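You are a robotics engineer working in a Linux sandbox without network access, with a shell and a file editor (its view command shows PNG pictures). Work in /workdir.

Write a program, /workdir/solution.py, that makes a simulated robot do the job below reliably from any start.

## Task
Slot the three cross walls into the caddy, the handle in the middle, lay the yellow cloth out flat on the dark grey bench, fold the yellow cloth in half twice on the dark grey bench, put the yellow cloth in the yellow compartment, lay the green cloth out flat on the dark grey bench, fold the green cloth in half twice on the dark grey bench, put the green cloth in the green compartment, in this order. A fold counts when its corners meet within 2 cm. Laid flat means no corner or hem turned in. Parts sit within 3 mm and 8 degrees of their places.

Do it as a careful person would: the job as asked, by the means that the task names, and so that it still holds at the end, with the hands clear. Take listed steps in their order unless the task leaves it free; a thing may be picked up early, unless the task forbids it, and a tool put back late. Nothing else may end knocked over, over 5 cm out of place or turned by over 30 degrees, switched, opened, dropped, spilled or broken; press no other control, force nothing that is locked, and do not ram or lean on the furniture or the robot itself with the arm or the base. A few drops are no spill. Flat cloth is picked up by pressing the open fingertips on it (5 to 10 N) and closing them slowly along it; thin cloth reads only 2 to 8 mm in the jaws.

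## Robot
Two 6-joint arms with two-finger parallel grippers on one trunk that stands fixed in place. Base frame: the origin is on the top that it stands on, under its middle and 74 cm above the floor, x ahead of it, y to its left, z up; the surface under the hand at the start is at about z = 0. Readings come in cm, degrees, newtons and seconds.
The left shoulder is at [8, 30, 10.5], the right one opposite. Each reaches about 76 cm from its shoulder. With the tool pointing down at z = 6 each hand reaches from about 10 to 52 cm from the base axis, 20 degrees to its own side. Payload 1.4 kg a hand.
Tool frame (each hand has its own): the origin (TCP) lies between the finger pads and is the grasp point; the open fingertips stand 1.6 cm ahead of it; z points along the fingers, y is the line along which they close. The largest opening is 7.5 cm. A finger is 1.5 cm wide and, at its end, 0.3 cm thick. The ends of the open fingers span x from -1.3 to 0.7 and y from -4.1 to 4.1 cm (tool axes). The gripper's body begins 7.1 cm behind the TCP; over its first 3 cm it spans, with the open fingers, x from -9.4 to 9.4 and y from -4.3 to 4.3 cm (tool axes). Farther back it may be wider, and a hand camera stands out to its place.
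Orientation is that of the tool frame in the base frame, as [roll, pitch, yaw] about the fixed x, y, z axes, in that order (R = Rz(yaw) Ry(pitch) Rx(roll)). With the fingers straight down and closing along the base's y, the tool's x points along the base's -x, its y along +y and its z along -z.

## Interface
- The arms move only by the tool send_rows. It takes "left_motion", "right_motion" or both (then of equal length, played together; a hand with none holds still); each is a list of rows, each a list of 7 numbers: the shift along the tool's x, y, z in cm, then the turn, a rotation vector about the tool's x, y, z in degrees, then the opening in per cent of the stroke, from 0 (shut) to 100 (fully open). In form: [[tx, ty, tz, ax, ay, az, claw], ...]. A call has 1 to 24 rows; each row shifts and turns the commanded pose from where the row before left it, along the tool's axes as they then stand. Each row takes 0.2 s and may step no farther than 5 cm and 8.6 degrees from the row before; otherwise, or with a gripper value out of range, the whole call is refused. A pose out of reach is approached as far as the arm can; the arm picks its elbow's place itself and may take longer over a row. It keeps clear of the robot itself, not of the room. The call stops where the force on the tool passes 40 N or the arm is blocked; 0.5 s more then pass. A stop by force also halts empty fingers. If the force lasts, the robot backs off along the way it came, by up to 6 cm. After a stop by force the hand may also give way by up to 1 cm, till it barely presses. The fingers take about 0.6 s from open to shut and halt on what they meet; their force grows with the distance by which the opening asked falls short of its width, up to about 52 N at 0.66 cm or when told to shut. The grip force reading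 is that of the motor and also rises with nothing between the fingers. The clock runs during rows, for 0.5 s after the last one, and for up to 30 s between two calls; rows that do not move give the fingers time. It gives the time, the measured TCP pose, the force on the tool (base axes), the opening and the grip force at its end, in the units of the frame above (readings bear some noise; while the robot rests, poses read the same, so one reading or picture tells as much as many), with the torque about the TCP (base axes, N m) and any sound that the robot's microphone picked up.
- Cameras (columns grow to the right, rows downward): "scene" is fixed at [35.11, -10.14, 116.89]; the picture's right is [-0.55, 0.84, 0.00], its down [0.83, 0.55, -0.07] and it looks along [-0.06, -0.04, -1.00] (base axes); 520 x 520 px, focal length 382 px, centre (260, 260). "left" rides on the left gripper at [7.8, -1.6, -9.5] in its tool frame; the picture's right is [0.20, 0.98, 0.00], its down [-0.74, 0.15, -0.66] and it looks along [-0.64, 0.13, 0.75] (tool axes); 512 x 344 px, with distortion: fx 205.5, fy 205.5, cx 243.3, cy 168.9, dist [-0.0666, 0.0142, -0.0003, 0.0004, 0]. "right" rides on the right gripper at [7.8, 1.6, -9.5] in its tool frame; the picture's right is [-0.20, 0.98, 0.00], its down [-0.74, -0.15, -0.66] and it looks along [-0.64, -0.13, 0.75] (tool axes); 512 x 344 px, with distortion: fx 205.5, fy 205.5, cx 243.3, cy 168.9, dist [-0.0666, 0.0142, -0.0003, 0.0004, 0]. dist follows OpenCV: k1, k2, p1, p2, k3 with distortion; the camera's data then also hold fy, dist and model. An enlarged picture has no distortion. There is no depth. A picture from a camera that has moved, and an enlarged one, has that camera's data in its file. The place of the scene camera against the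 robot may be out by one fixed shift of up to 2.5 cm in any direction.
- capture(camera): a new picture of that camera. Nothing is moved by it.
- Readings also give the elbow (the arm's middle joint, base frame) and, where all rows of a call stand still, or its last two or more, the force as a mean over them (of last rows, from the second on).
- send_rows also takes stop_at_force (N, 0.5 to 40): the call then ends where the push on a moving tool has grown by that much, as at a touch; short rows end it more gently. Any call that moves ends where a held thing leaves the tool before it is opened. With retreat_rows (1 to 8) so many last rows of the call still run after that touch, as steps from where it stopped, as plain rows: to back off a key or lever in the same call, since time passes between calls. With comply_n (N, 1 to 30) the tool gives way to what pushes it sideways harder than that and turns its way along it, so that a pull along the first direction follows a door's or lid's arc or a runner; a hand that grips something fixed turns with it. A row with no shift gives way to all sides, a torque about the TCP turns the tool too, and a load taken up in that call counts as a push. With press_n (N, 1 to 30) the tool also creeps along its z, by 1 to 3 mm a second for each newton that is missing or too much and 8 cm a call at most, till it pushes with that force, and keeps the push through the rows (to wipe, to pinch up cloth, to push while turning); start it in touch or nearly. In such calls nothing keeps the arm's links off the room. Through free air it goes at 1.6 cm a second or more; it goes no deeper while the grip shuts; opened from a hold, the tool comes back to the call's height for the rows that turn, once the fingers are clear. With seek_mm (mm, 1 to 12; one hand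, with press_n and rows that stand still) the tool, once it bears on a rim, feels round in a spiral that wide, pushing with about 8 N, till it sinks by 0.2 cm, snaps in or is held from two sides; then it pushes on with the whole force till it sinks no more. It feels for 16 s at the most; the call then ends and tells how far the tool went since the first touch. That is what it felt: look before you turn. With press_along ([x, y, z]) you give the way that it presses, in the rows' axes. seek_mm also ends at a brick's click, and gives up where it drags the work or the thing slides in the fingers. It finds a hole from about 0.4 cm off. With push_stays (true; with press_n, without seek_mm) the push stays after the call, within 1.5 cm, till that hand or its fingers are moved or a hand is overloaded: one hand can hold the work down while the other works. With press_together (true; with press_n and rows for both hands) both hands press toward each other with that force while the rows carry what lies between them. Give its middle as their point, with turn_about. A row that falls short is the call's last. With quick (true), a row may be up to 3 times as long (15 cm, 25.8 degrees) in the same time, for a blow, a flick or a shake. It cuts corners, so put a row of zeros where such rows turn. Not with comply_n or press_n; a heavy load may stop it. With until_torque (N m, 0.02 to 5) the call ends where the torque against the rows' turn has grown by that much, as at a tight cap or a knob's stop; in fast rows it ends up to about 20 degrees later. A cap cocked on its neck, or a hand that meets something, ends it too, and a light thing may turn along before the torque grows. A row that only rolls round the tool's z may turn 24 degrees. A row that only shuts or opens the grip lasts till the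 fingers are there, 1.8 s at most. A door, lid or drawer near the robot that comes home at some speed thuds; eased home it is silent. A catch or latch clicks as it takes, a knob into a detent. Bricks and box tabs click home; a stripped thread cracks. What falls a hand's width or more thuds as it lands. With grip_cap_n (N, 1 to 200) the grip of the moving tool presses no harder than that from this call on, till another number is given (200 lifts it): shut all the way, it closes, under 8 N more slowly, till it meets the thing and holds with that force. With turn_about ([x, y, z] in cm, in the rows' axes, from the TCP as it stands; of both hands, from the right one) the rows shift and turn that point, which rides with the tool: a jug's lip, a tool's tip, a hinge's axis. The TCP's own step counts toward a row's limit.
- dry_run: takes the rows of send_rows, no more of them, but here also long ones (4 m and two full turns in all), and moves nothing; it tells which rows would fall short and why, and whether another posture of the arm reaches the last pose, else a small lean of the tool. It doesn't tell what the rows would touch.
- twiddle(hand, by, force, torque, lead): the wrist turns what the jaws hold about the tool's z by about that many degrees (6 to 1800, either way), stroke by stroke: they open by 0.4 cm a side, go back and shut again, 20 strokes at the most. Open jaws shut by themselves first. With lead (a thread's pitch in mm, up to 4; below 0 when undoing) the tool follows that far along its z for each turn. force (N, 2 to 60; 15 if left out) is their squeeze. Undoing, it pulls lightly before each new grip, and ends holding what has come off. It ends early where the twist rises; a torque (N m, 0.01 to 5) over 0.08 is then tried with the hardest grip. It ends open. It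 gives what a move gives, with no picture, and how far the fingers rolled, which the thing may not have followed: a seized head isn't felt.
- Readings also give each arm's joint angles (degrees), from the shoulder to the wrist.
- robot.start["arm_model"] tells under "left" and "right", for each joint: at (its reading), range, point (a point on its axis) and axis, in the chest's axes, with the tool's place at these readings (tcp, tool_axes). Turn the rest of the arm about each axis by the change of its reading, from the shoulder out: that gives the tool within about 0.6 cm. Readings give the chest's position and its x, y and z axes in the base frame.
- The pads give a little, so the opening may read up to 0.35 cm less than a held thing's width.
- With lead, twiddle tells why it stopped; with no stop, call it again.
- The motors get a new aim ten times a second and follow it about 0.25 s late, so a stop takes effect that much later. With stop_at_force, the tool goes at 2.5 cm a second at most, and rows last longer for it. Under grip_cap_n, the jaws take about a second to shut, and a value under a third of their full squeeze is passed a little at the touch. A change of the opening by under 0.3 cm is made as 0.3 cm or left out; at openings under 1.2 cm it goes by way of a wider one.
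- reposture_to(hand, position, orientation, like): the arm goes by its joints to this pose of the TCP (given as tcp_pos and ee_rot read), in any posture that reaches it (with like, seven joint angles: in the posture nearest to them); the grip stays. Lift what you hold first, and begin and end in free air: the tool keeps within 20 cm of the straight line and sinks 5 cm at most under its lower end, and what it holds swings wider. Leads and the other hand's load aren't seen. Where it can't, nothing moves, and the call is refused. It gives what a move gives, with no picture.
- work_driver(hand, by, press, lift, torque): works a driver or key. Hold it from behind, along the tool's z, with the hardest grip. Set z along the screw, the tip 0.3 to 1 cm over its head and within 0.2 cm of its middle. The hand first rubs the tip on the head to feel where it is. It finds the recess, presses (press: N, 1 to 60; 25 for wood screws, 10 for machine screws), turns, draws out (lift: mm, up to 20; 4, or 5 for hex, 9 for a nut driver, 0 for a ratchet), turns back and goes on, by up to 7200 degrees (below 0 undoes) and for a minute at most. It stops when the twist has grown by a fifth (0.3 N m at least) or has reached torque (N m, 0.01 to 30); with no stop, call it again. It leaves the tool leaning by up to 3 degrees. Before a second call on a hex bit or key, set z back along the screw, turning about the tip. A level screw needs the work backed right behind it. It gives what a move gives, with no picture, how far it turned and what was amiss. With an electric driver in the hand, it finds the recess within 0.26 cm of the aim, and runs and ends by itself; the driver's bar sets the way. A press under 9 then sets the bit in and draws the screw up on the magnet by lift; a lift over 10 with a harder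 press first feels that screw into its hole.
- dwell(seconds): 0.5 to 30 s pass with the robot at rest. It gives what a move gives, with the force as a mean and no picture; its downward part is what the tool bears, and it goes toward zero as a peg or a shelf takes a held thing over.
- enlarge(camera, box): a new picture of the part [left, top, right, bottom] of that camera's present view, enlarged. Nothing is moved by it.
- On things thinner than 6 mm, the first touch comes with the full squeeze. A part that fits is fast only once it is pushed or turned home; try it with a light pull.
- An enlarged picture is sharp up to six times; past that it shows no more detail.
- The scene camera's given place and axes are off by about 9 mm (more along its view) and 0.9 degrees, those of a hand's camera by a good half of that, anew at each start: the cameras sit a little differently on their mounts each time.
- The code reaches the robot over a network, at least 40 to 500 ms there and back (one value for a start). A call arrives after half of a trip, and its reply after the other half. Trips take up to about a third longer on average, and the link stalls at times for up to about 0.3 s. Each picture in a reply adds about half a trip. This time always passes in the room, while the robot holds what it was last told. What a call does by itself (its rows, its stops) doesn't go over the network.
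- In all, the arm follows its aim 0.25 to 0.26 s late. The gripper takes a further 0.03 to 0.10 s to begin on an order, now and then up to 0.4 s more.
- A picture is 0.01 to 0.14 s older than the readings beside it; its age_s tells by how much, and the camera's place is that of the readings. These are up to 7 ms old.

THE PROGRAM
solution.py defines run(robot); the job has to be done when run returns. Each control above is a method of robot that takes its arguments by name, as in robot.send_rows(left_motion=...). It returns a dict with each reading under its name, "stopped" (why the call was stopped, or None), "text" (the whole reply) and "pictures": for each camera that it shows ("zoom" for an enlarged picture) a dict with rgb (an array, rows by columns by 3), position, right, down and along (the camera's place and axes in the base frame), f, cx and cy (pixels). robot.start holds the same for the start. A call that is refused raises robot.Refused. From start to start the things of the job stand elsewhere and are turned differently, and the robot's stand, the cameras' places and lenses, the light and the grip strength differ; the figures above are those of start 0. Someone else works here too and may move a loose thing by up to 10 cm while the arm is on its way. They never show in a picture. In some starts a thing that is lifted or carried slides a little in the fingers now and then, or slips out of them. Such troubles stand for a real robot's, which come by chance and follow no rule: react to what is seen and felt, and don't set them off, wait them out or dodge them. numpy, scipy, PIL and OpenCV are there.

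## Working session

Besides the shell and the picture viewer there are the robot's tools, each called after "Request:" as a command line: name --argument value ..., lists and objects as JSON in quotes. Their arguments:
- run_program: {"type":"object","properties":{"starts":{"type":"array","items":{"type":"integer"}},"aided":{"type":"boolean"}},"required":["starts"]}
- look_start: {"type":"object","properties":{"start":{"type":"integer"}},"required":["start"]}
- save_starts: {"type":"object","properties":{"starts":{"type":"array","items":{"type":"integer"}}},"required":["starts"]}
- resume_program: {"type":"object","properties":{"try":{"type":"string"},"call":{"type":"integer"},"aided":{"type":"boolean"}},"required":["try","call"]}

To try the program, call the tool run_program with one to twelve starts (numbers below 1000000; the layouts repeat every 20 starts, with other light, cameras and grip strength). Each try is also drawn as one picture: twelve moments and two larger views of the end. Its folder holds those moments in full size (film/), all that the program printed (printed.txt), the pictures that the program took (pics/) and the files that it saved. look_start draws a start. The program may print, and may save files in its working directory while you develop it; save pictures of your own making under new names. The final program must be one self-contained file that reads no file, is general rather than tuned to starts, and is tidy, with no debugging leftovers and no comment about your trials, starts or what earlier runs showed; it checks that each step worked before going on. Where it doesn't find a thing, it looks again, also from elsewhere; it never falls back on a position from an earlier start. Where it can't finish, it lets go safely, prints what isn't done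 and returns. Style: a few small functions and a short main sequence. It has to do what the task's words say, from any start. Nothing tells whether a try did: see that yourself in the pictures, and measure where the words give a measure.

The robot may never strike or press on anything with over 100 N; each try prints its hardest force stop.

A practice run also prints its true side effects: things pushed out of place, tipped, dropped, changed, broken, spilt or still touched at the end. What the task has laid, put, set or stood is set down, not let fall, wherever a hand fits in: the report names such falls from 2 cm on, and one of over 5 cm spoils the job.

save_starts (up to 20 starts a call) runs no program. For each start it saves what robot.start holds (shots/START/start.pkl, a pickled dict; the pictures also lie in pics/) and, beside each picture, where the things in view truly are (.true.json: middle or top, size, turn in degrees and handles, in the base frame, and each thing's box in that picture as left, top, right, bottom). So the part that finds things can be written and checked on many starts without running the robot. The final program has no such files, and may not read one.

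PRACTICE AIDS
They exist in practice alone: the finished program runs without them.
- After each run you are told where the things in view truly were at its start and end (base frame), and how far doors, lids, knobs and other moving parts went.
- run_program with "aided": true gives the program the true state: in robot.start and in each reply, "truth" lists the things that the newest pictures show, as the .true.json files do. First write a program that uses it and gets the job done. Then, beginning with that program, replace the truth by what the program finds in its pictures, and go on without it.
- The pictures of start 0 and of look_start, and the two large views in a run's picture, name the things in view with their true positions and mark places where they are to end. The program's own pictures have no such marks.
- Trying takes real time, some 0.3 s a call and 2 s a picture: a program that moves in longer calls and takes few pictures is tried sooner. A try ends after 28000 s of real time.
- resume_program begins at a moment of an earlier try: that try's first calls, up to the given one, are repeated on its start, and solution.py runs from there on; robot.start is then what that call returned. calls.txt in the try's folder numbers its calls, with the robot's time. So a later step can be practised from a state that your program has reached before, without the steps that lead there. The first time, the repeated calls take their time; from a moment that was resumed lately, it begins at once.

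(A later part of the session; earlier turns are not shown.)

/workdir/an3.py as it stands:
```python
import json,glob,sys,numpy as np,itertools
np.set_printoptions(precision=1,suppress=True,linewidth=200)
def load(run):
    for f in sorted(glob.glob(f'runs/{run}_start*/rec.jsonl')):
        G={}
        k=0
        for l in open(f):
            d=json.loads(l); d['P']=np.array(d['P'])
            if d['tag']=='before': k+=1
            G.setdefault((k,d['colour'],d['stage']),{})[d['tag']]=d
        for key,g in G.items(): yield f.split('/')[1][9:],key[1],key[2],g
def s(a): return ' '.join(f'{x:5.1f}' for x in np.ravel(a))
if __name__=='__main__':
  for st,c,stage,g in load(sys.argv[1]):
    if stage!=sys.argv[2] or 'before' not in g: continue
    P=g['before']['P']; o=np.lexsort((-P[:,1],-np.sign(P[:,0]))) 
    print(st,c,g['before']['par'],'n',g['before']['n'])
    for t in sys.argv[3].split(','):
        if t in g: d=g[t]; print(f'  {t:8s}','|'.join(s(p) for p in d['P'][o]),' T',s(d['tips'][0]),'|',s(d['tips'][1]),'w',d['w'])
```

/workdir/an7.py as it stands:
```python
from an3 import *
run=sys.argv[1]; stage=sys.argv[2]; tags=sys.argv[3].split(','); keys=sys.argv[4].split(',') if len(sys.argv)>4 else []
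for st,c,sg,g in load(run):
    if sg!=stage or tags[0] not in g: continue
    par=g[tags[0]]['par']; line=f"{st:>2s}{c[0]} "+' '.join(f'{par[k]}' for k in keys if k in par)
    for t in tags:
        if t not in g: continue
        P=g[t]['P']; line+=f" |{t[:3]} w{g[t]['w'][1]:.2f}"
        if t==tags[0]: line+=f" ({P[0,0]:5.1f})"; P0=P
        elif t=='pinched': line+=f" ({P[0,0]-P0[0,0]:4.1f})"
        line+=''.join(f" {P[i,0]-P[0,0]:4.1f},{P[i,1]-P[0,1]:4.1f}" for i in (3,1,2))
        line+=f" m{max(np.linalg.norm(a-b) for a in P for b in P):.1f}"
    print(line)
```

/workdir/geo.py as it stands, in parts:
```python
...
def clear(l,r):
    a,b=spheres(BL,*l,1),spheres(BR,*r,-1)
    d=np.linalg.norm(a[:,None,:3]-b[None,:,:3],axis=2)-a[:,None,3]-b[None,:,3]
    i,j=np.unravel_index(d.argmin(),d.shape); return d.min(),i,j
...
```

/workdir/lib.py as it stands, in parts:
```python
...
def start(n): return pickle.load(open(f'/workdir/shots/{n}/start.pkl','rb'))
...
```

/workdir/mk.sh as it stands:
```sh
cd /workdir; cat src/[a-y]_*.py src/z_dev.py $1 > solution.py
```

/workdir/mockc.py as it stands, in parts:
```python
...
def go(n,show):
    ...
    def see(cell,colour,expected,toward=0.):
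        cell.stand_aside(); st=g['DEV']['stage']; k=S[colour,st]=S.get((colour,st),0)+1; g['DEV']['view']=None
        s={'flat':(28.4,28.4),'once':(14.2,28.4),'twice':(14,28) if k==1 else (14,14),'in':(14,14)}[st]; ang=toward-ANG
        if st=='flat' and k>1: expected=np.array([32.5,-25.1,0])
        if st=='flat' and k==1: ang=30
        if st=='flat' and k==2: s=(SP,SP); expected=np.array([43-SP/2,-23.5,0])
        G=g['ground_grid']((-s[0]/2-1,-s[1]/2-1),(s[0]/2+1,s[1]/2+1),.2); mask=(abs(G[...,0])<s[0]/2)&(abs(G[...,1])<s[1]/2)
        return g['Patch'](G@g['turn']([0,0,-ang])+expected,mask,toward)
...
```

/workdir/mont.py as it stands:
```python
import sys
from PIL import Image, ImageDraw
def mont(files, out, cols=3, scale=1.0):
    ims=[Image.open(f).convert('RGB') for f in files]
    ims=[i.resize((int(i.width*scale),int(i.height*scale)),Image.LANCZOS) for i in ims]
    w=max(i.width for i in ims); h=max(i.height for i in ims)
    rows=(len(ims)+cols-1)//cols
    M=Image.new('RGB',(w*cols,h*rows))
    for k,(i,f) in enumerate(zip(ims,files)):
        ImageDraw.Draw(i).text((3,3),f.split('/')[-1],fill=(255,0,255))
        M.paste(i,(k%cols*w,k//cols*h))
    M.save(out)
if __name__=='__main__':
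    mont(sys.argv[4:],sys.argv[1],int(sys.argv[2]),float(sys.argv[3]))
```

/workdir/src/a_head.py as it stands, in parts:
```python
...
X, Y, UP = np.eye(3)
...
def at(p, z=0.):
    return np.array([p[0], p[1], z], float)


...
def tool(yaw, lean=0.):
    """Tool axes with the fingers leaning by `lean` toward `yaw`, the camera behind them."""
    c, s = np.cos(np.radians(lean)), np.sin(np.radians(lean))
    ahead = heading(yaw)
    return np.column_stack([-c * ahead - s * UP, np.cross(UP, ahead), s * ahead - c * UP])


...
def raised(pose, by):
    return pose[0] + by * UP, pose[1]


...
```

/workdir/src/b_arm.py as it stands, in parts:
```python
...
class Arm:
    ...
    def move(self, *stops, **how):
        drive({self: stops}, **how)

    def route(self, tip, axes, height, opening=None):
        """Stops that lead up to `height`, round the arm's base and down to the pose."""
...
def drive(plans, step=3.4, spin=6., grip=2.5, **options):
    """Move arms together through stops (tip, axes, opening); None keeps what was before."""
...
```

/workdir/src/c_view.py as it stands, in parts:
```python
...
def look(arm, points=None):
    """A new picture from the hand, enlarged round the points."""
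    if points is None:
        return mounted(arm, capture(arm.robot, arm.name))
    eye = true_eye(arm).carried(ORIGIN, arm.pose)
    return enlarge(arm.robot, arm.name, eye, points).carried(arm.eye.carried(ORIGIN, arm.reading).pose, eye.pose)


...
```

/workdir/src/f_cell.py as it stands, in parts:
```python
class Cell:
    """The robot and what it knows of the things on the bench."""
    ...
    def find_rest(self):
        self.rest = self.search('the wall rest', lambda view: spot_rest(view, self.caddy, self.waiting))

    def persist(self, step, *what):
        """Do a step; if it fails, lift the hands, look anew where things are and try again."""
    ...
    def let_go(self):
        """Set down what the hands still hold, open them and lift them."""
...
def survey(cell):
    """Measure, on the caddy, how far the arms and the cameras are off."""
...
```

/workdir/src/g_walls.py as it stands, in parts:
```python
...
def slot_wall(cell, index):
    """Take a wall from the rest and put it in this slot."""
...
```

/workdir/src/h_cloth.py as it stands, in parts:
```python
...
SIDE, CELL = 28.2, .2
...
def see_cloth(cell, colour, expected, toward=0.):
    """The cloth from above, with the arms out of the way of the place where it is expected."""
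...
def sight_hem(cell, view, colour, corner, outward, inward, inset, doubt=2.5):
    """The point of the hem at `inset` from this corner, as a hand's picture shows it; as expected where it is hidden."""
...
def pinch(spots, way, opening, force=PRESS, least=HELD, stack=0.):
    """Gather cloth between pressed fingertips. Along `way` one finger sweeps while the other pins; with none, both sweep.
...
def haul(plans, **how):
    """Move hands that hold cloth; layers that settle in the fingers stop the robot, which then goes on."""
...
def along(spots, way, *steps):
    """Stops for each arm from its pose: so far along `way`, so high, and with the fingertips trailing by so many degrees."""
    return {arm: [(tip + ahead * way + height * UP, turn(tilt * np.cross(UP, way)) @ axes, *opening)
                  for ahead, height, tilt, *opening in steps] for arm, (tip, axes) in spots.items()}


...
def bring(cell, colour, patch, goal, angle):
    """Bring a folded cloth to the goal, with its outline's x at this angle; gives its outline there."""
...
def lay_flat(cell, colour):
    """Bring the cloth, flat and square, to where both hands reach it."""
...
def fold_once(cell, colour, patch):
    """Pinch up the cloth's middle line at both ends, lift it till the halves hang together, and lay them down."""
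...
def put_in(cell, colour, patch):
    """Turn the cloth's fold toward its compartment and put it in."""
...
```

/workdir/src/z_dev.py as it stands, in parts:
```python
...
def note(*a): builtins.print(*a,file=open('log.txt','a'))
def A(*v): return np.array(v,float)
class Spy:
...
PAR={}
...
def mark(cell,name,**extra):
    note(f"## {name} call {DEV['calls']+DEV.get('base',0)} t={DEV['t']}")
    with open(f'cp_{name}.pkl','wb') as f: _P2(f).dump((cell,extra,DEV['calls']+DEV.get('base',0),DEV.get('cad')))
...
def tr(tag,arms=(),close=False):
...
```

```bash
cd /workdir; cat e29.py | cut -c1-220; grep -l "ridge_twice\|ridge(" runs/0[4-6]*/solution.py | sed 's/_start.*//' | uniq -c; for r in $(grep -l "ridge_twice" runs/0[4-6]*/solution.py | sed 's/runs.//; s/_start.*//' | uniq); do echo run $r; python3 an7.py $r twice before,pinched,hung,done 2>&1 | cut -c1-220 | head -14; done
```

```text
def ridge(cell,colour,patch,stances,end_x,opening=5.5,tilt=20,low=.8):
    arms,way=list(stances),-patch.axes[:,0]
    inward={a:-a.side*patch.axes[:,1] for a in arms}
    far,near=dict(zip(cell.arms,patch.corners[[0,3]])),dict(zip(cell.arms,patch.corners[[1,2]]))
    ax=lambda a,k,t=0: turn(t*np.cross(UP,way))@tool(patch.angle+stances[a][1],stances[a][k])
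    mids={a:(far[a]+near[a])/2+stances[a][0]*inward[a] for a in arms}
    drive({a:a.route(*a.reaching(mids[a]-2*inward[a]+9*UP,a.attitude(mids[a],ax(a,3))),10,opening) for a in arms})
    F=DEV['F']=(patch.origin,patch.angle)
    for a in arms:
        v=look(a); c=[sight_hem(cell,v,colour,p[a],s*way,inward[a],.3) for p,s in ((far,-1),(near,1))]
        new=(c[0]+c[1])/2+(stances[a][0]-.3)*inward[a]; note('   mid',(new-mids[a])@patch.axes,dist(*c)); mids[a]=new
    tr('before',F)
    drive({a:[(mids[a]+3*UP,ax(a,2))] for a in arms})
    held=pinch({a:(mids[a]+stances[a][2]/90*UP,ax(a,2)) for a in arms},0*way,opening)
    tr('pinched',F,arms); note('      tips',*[(a.pose[0]-patch.origin)@patch.axes for a in arms])
    run=patch.origin[0]-end_x; hang=(SIDE-opening)/2
    def stops(*steps): return {a:[a.reaching(p:=held[a][0]+x*way+z*UP,a.attitude(p,ax(a,k,t))) for x,z,k,t in steps] for a in arms}
    haul(stops((0,4,2,0),(0,8,3,4),(0,hang+1.5,3,10),(run-15,hang+1.5,3,12)),step=1.4)
    tr('hung',F,arms)
    haul(stops((run-13,hang,3,12),(run-7,hang-3,3,tilt),(run-2,3,2,tilt),(run,low,2,tilt)),step=1.2)
    tr('down',F,arms)
    drive({a:[(a.aim[0]+.8*way+.4*UP,None,3)] for a in arms},grip=.8)
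    drive({a:[a.reaching(p:=a.aim[0]+6*UP-inward[a],a.attitude(p,ax(a,3)))] for a in arms},step=1.5); tr('opened',F,arms)
    drive({a:[a.reaching(p:=a.aim[0]+3*UP-3*inward[a]-8*way,a.attitude(p,ax(a,3)))] for a in arms})
    patch=see_cloth(cell,colour,patch.origin); tr('done',F); return patch
def ridge_once(cell,colour,patch,**k):
    return ridge(cell,colour,patch,{cell.left:(2,-90,12,25),cell.right:(2,-90,5,5)},22,**k)
def ridge_twice(cell,colour,patch,**k):
    place=at([31 if cell.caddy.origin[0]<28.5 else 25,cell.caddy.origin[1]-24])
    for _ in range(3):
        swivel(cell,patch,place,90*(patch.size[1]>patch.size[0]))
        patch=see_cloth(cell,colour,place)
        if abs(patch.angle)<6 and dist(patch.origin,place)<1.5: break
    return ridge(cell,colour,patch,{cell.left:(1.6,-90,25,32),cell.right:(2,90,36,31)},22,**k)
def run(robot):
    cell=DEV['cell']=Cell(Spy(robot))
    try:
        survey(cell); cell.find_rest(); colour=DEV['colour']='yellow'
        DEV['stage']='flat'; p=lay_flat(cell,colour)
        DEV['stage']='once'; p=ridge_once(cell,colour,p); mark(cell,colour+'once',p=p)
        DEV['stage']='twice'; p=ridge_twice(cell,colour,p); mark(cell,colour+'twice',p=p)
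    except Exception: note(traceback.format_exc())
      1 runs/060
run 060
24y  |bef w5.50 ( 14.5) -1.2,-0.7 -27.6,-0.1 -27.4,-0.6 m27.6 |pin w0.31 (-3.1) -0.1,-1.4 -22.4,-3.2 -23.2,-4.5 m23.7 |hun w0.20  0.1,-9.0 -3.3,-4.9 -8.1,-13.6 m16.0 |don w2.96  2.3,-13.0 -4.7,-7.3 -7.9,-14.3 m16.4
```

```bash
cd /workdir; cat > e38.py <<'E'


def ridge_twice(cell, colour, patch):
    arm, opening = cell.right, PAR['opening']
    place = at([arm.base[0] + 28, cell.caddy.origin[1] - 32])
    patch = bring(cell, colour, patch, place, 0)
    way, inward, axes = patch.axes[:, 1], -patch.axes[:, 0], tool(patch.angle, 12)
    corners = patch.corners[[3, 0]]
    arm.move(*arm.route(corners.mean(0) + 2 * inward + 9 * UP, axes, 10, opening))
    view = look(arm)
    ends = [sight_hem(cell, view, colour, corner, end * way, inward, .3) for corner, end in zip(corners, (-1, 1))]
    spot = np.mean(ends, 0) + PAR['inset'] * inward + .2 * UP, axes
    arm.move(raised(spot, 5))
    DEV['F'] = (patch.origin, patch.angle + 90); tr('before')
    held = pinch({arm: spot}, 0 * way, opening, force=PAR['force'])
    tr('pinched', [arm])
    hang = (SIDE - opening) / 2
    haul(along(held, way, (0, 4, 0), (0, 8, 4), (-5, hang + 1.5, 10), (-8, hang + 3, 12)), step=1.4)
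    tr('hung', [arm])
    held = {arm: (held[arm][0] - 4 * way, axes)}
    haul(along(held, way, (-2, hang + .8, 12), (2.5, hang - .8, 16), (6.5, hang - 3, 20), (11.5, 3, 20), (13.5, 1, 20)), step=1.2)
    tr('down')
    drive(along(held, way, (14.3, 1.4, 20, 3)), grip=.8)
    drive(along(held, way, (14, 7, 10), (6, 10, 5)), step=2)
    packet = see_cloth(cell, colour, patch.origin + 3 * way, 90)
    tr('done')
    return packet
def run(robot):
    cell=DEV['cell']=Cell(Spy(robot))
    rng=np.random.default_rng(int(robot.start['pictures']['scene']['rgb'].astype(int).sum()))
    pick=lambda *v: v[rng.integers(len(v))]
    def stage(name,**par): DEV['stage']=name; PAR.clear(); PAR.update(par); note('PAR',name,par)
    try:
        survey(cell); cell.find_rest(); home=cell.rest.pose
        for index in (0,1,-1): slot_wall(cell,index)
        cell.persist(move_rest,A(-10,-40.7,0))
        for colour in ('yellow',):
            DEV['colour']=colour; mark(cell,colour)
            try:
                stage('flat'); p=lay_flat(cell,colour); mark(cell,colour+'flat',p=p)
                stage('once',lean=pick(5,18),bias=0); p=fold_once(cell,colour,p); mark(cell,colour+'once',p=p)
                stage('twice',opening=pick(5,6.6),inset=pick(4.5,7,9.5),force=pick(7,12)); p=ridge_twice(cell,colour,p); mark(cell,colour+'twice',p=p)
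                if p.area>225: return
                stage('in',depth=2.2); put_in(cell,colour,p); mark(cell,colour+'in')
            except Trouble as e:
                note('TROUBLE',e,traceback.format_exc()); cell.let_go(); return
    except Exception: note(traceback.format_exc())
E
bash mk.sh e38.py; sed -i "s/'twice':(14,28) if k==1 else (14,14)/'twice':(14,28) if k==1 else (14,14.1)/" mockc.py; time python3 mockc.py 300 0 5; grep -n "TROUBLE\|Error" /tmp/mock/log.txt; grep -B12 "## greentwice" runs/074_start113/log.txt | grep -E "see|done" | cut -c1-250; cd runs/074_start113; python3 ../../mont.py ../../v/m.png 4 0.7 $(ls k* | tail -22 | grep -E "(c|l|e).jpg" | tail -8)
```

```text
0   span 19.7 taut 20.4 w [0.4, 0.4]
   span 21.2 taut 21.8 w [0.4, 0.4]
   span 22.7 taut 23.2 w [0.4, 0.4]
   span 24.2 taut 24.7 w [0.4, 0.4]
   span 25.7 taut 26.2 w [0.4, 0.4]
## yellowflat call 75 t=136.4
## yellowonce call 98 t=179.0
## yellowtwice call 137 t=247.0
## yellowin call 181 t=334.4

5   span 19.7 taut 20.4 w [0.4, 0.4]
   span 21.2 taut 21.8 w [0.4, 0.4]
   span 22.7 taut 23.2 w [0.4, 0.4]
   span 24.2 taut 24.7 w [0.4, 0.4]
   span 25.7 taut 26.2 w [0.4, 0.4]
## yellowflat call 75 t=140.0
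## yellowonce call 98 t=182.6
## yellowtwice call 137 t=250.8
## yellowin call 180 t=337.0

  see green at [ 24.02 -16.35] -3.6 size [14.53 14.67] area 197 sides [13.43 13.89 13.21 13.43] fill [0.3  0.29 0.36 0.36] TRUE open 0.28 top 2.2 d [0.4 0.9 0.9 1.3 1.4 1.7] corners [ 17.4 -22.7   0.1] [ 17.8 -22.6   0.2] [ 16.4 -21.7   0.2] [ 17.2 -
   done     w [3.   3.02] d [0.4 0.9 0.9 1.3 1.4 1.7] P [-14.9  -6.5   0.1] [-14.5  -6.4   0.2] [-15.9  -5.5   0.2] [-15.1  -6.2   0.9]
real	0m17.561s
user	0m18.099s
sys	0m0.327s
```

View /workdir/v/m.png

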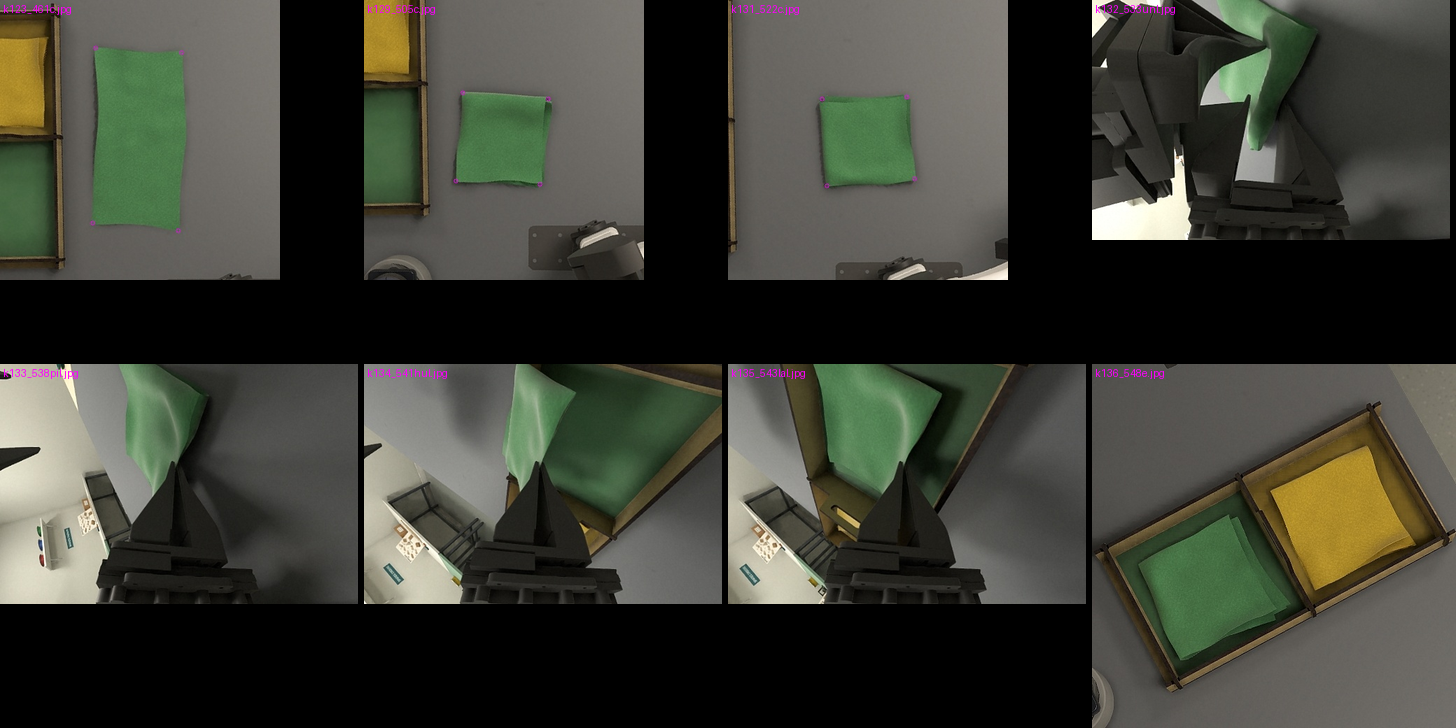

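```bash
cd /workdir; ls; wc -l src/*.py; cat e38.py
```

```text
__pycache__
an.py
an10.py
an11.py
an2.py
an3.py
an4.py
an5.py
an6.py
an7.py
an8.py
an9.py
calfit.pkl
dev.py
e1.py
e10.py
e11.py
e12.py
e13.py
e14.py
e15.py
e16.py
e17.py
e18.py
e19.py
e2.py
e20.py
e21.py
e22.py
e23.py
e24.py
e25.py
e26.py
e27.py
e28.py
e29.py
e3.py
e30.py
e31.py
e32.py
e33.py
e34.py
e35.py
e36.py
e37.py
e38.py
e4.py
e5.py
e6.py
e7.py
e8.py
e9.py
ed.py
geo.py
kin.py
last.sh
lg.sh
lib.py
lib0.py
mk.sh
mock.py
mockc.py
mockr.py
mont.py
old
pics
pics.py
runs
sh.sh
shots
solution.py
src
start0
t1.py
t10.py
t11.py
t12.py
t13.py
t14.py
t15.py
t16.py
t17.py
t18.py
t19.py
t2.py
t20.py
t21.py
t22.py
t23.py
t24.py
t25.py
t26.py
t27.py
t28.py
t29.py
t3.py
t4.py
t5.py
t6.py
t7.py
t8.py
t9.py
v
x_lib.py
x_ridge.py
   98 src/a_head.py
  216 src/b_arm.py
   99 src/c_view.py
  231 src/d_fit.py
   67 src/e_calibrate.py
  105 src/f_cell.py
  249 src/g_walls.py
  500 src/h_cloth.py
  110 src/z_dev.py
 1675 total


def ridge_twice(cell, colour, patch):
    arm, opening = cell.right, PAR['opening']
    place = at([arm.base[0] + 28, cell.caddy.origin[1] - 32])
    patch = bring(cell, colour, patch, place, 0)
    way, inward, axes = patch.axes[:, 1], -patch.axes[:, 0], tool(patch.angle, 12)
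    corners = patch.corners[[3, 0]]
    arm.move(*arm.route(corners.mean(0) + 2 * inward + 9 * UP, axes, 10, opening))
    view = look(arm)
    ends = [sight_hem(cell, view, colour, corner, end * way, inward, .3) for corner, end in zip(corners, (-1, 1))]
    spot = np.mean(ends, 0) + PAR['inset'] * inward + .2 * UP, axes
    arm.move(raised(spot, 5))
    DEV['F'] = (patch.origin, patch.angle + 90); tr('before')
    held = pinch({arm: spot}, 0 * way, opening, force=PAR['force'])
    tr('pinched', [arm])
    hang = (SIDE - opening) / 2
    haul(along(held, way, (0, 4, 0), (0, 8, 4), (-5, hang + 1.5, 10), (-8, hang + 3, 12)), step=1.4)
    tr('hung', [arm])
    held = {arm: (held[arm][0] - 4 * way, axes)}
    haul(along(held, way, (-2, hang + .8, 12), (2.5, hang - .8, 16), (6.5, hang - 3, 20), (11.5, 3, 20), (13.5, 1, 20)), step=1.2)
    tr('down')
    drive(along(held, way, (14.3, 1.4, 20, 3)), grip=.8)
    drive(along(held, way, (14, 7, 10), (6, 10, 5)), step=2)
    packet = see_cloth(cell, colour, patch.origin + 3 * way, 90)
    tr('done')
    return packet
def run(robot):
    cell=DEV['cell']=Cell(Spy(robot))
    rng=np.random.default_rng(int(robot.start['pictures']['scene']['rgb'].astype(int).sum()))
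    pick=lambda *v: v[rng.integers(len(v))]
    def stage(name,**par): DEV['stage']=name; PAR.clear(); PAR.update(par); note('PAR',name,par)
    try:
        survey(cell); cell.find_rest(); home=cell.rest.pose
        for index in (0,1,-1): slot_wall(cell,index)
        cell.persist(move_rest,A(-10,-40.7,0))
        for colour in ('yellow',):
            DEV['colour']=colour; mark(cell,colour)
            try:
                stage('flat'); p=lay_flat(cell,colour); mark(cell,colour+'flat',p=p)
                stage('once',lean=pick(5,18),bias=0); p=fold_once(cell,colour,p); mark(cell,colour+'once',p=p)
                stage('twice',opening=pick(5,6.6),inset=pick(4.5,7,9.5),force=pick(7,12)); p=ridge_twice(cell,colour,p); mark(cell,colour+'twice',p=p)
                if p.area>225: return
                stage('in',depth=2.2); put_in(cell,colour,p); mark(cell,colour+'in')
            except Trouble as e:
                note('TROUBLE',e,traceback.format_exc()); cell.let_go(); return
    except Exception: note(traceback.format_exc())
```

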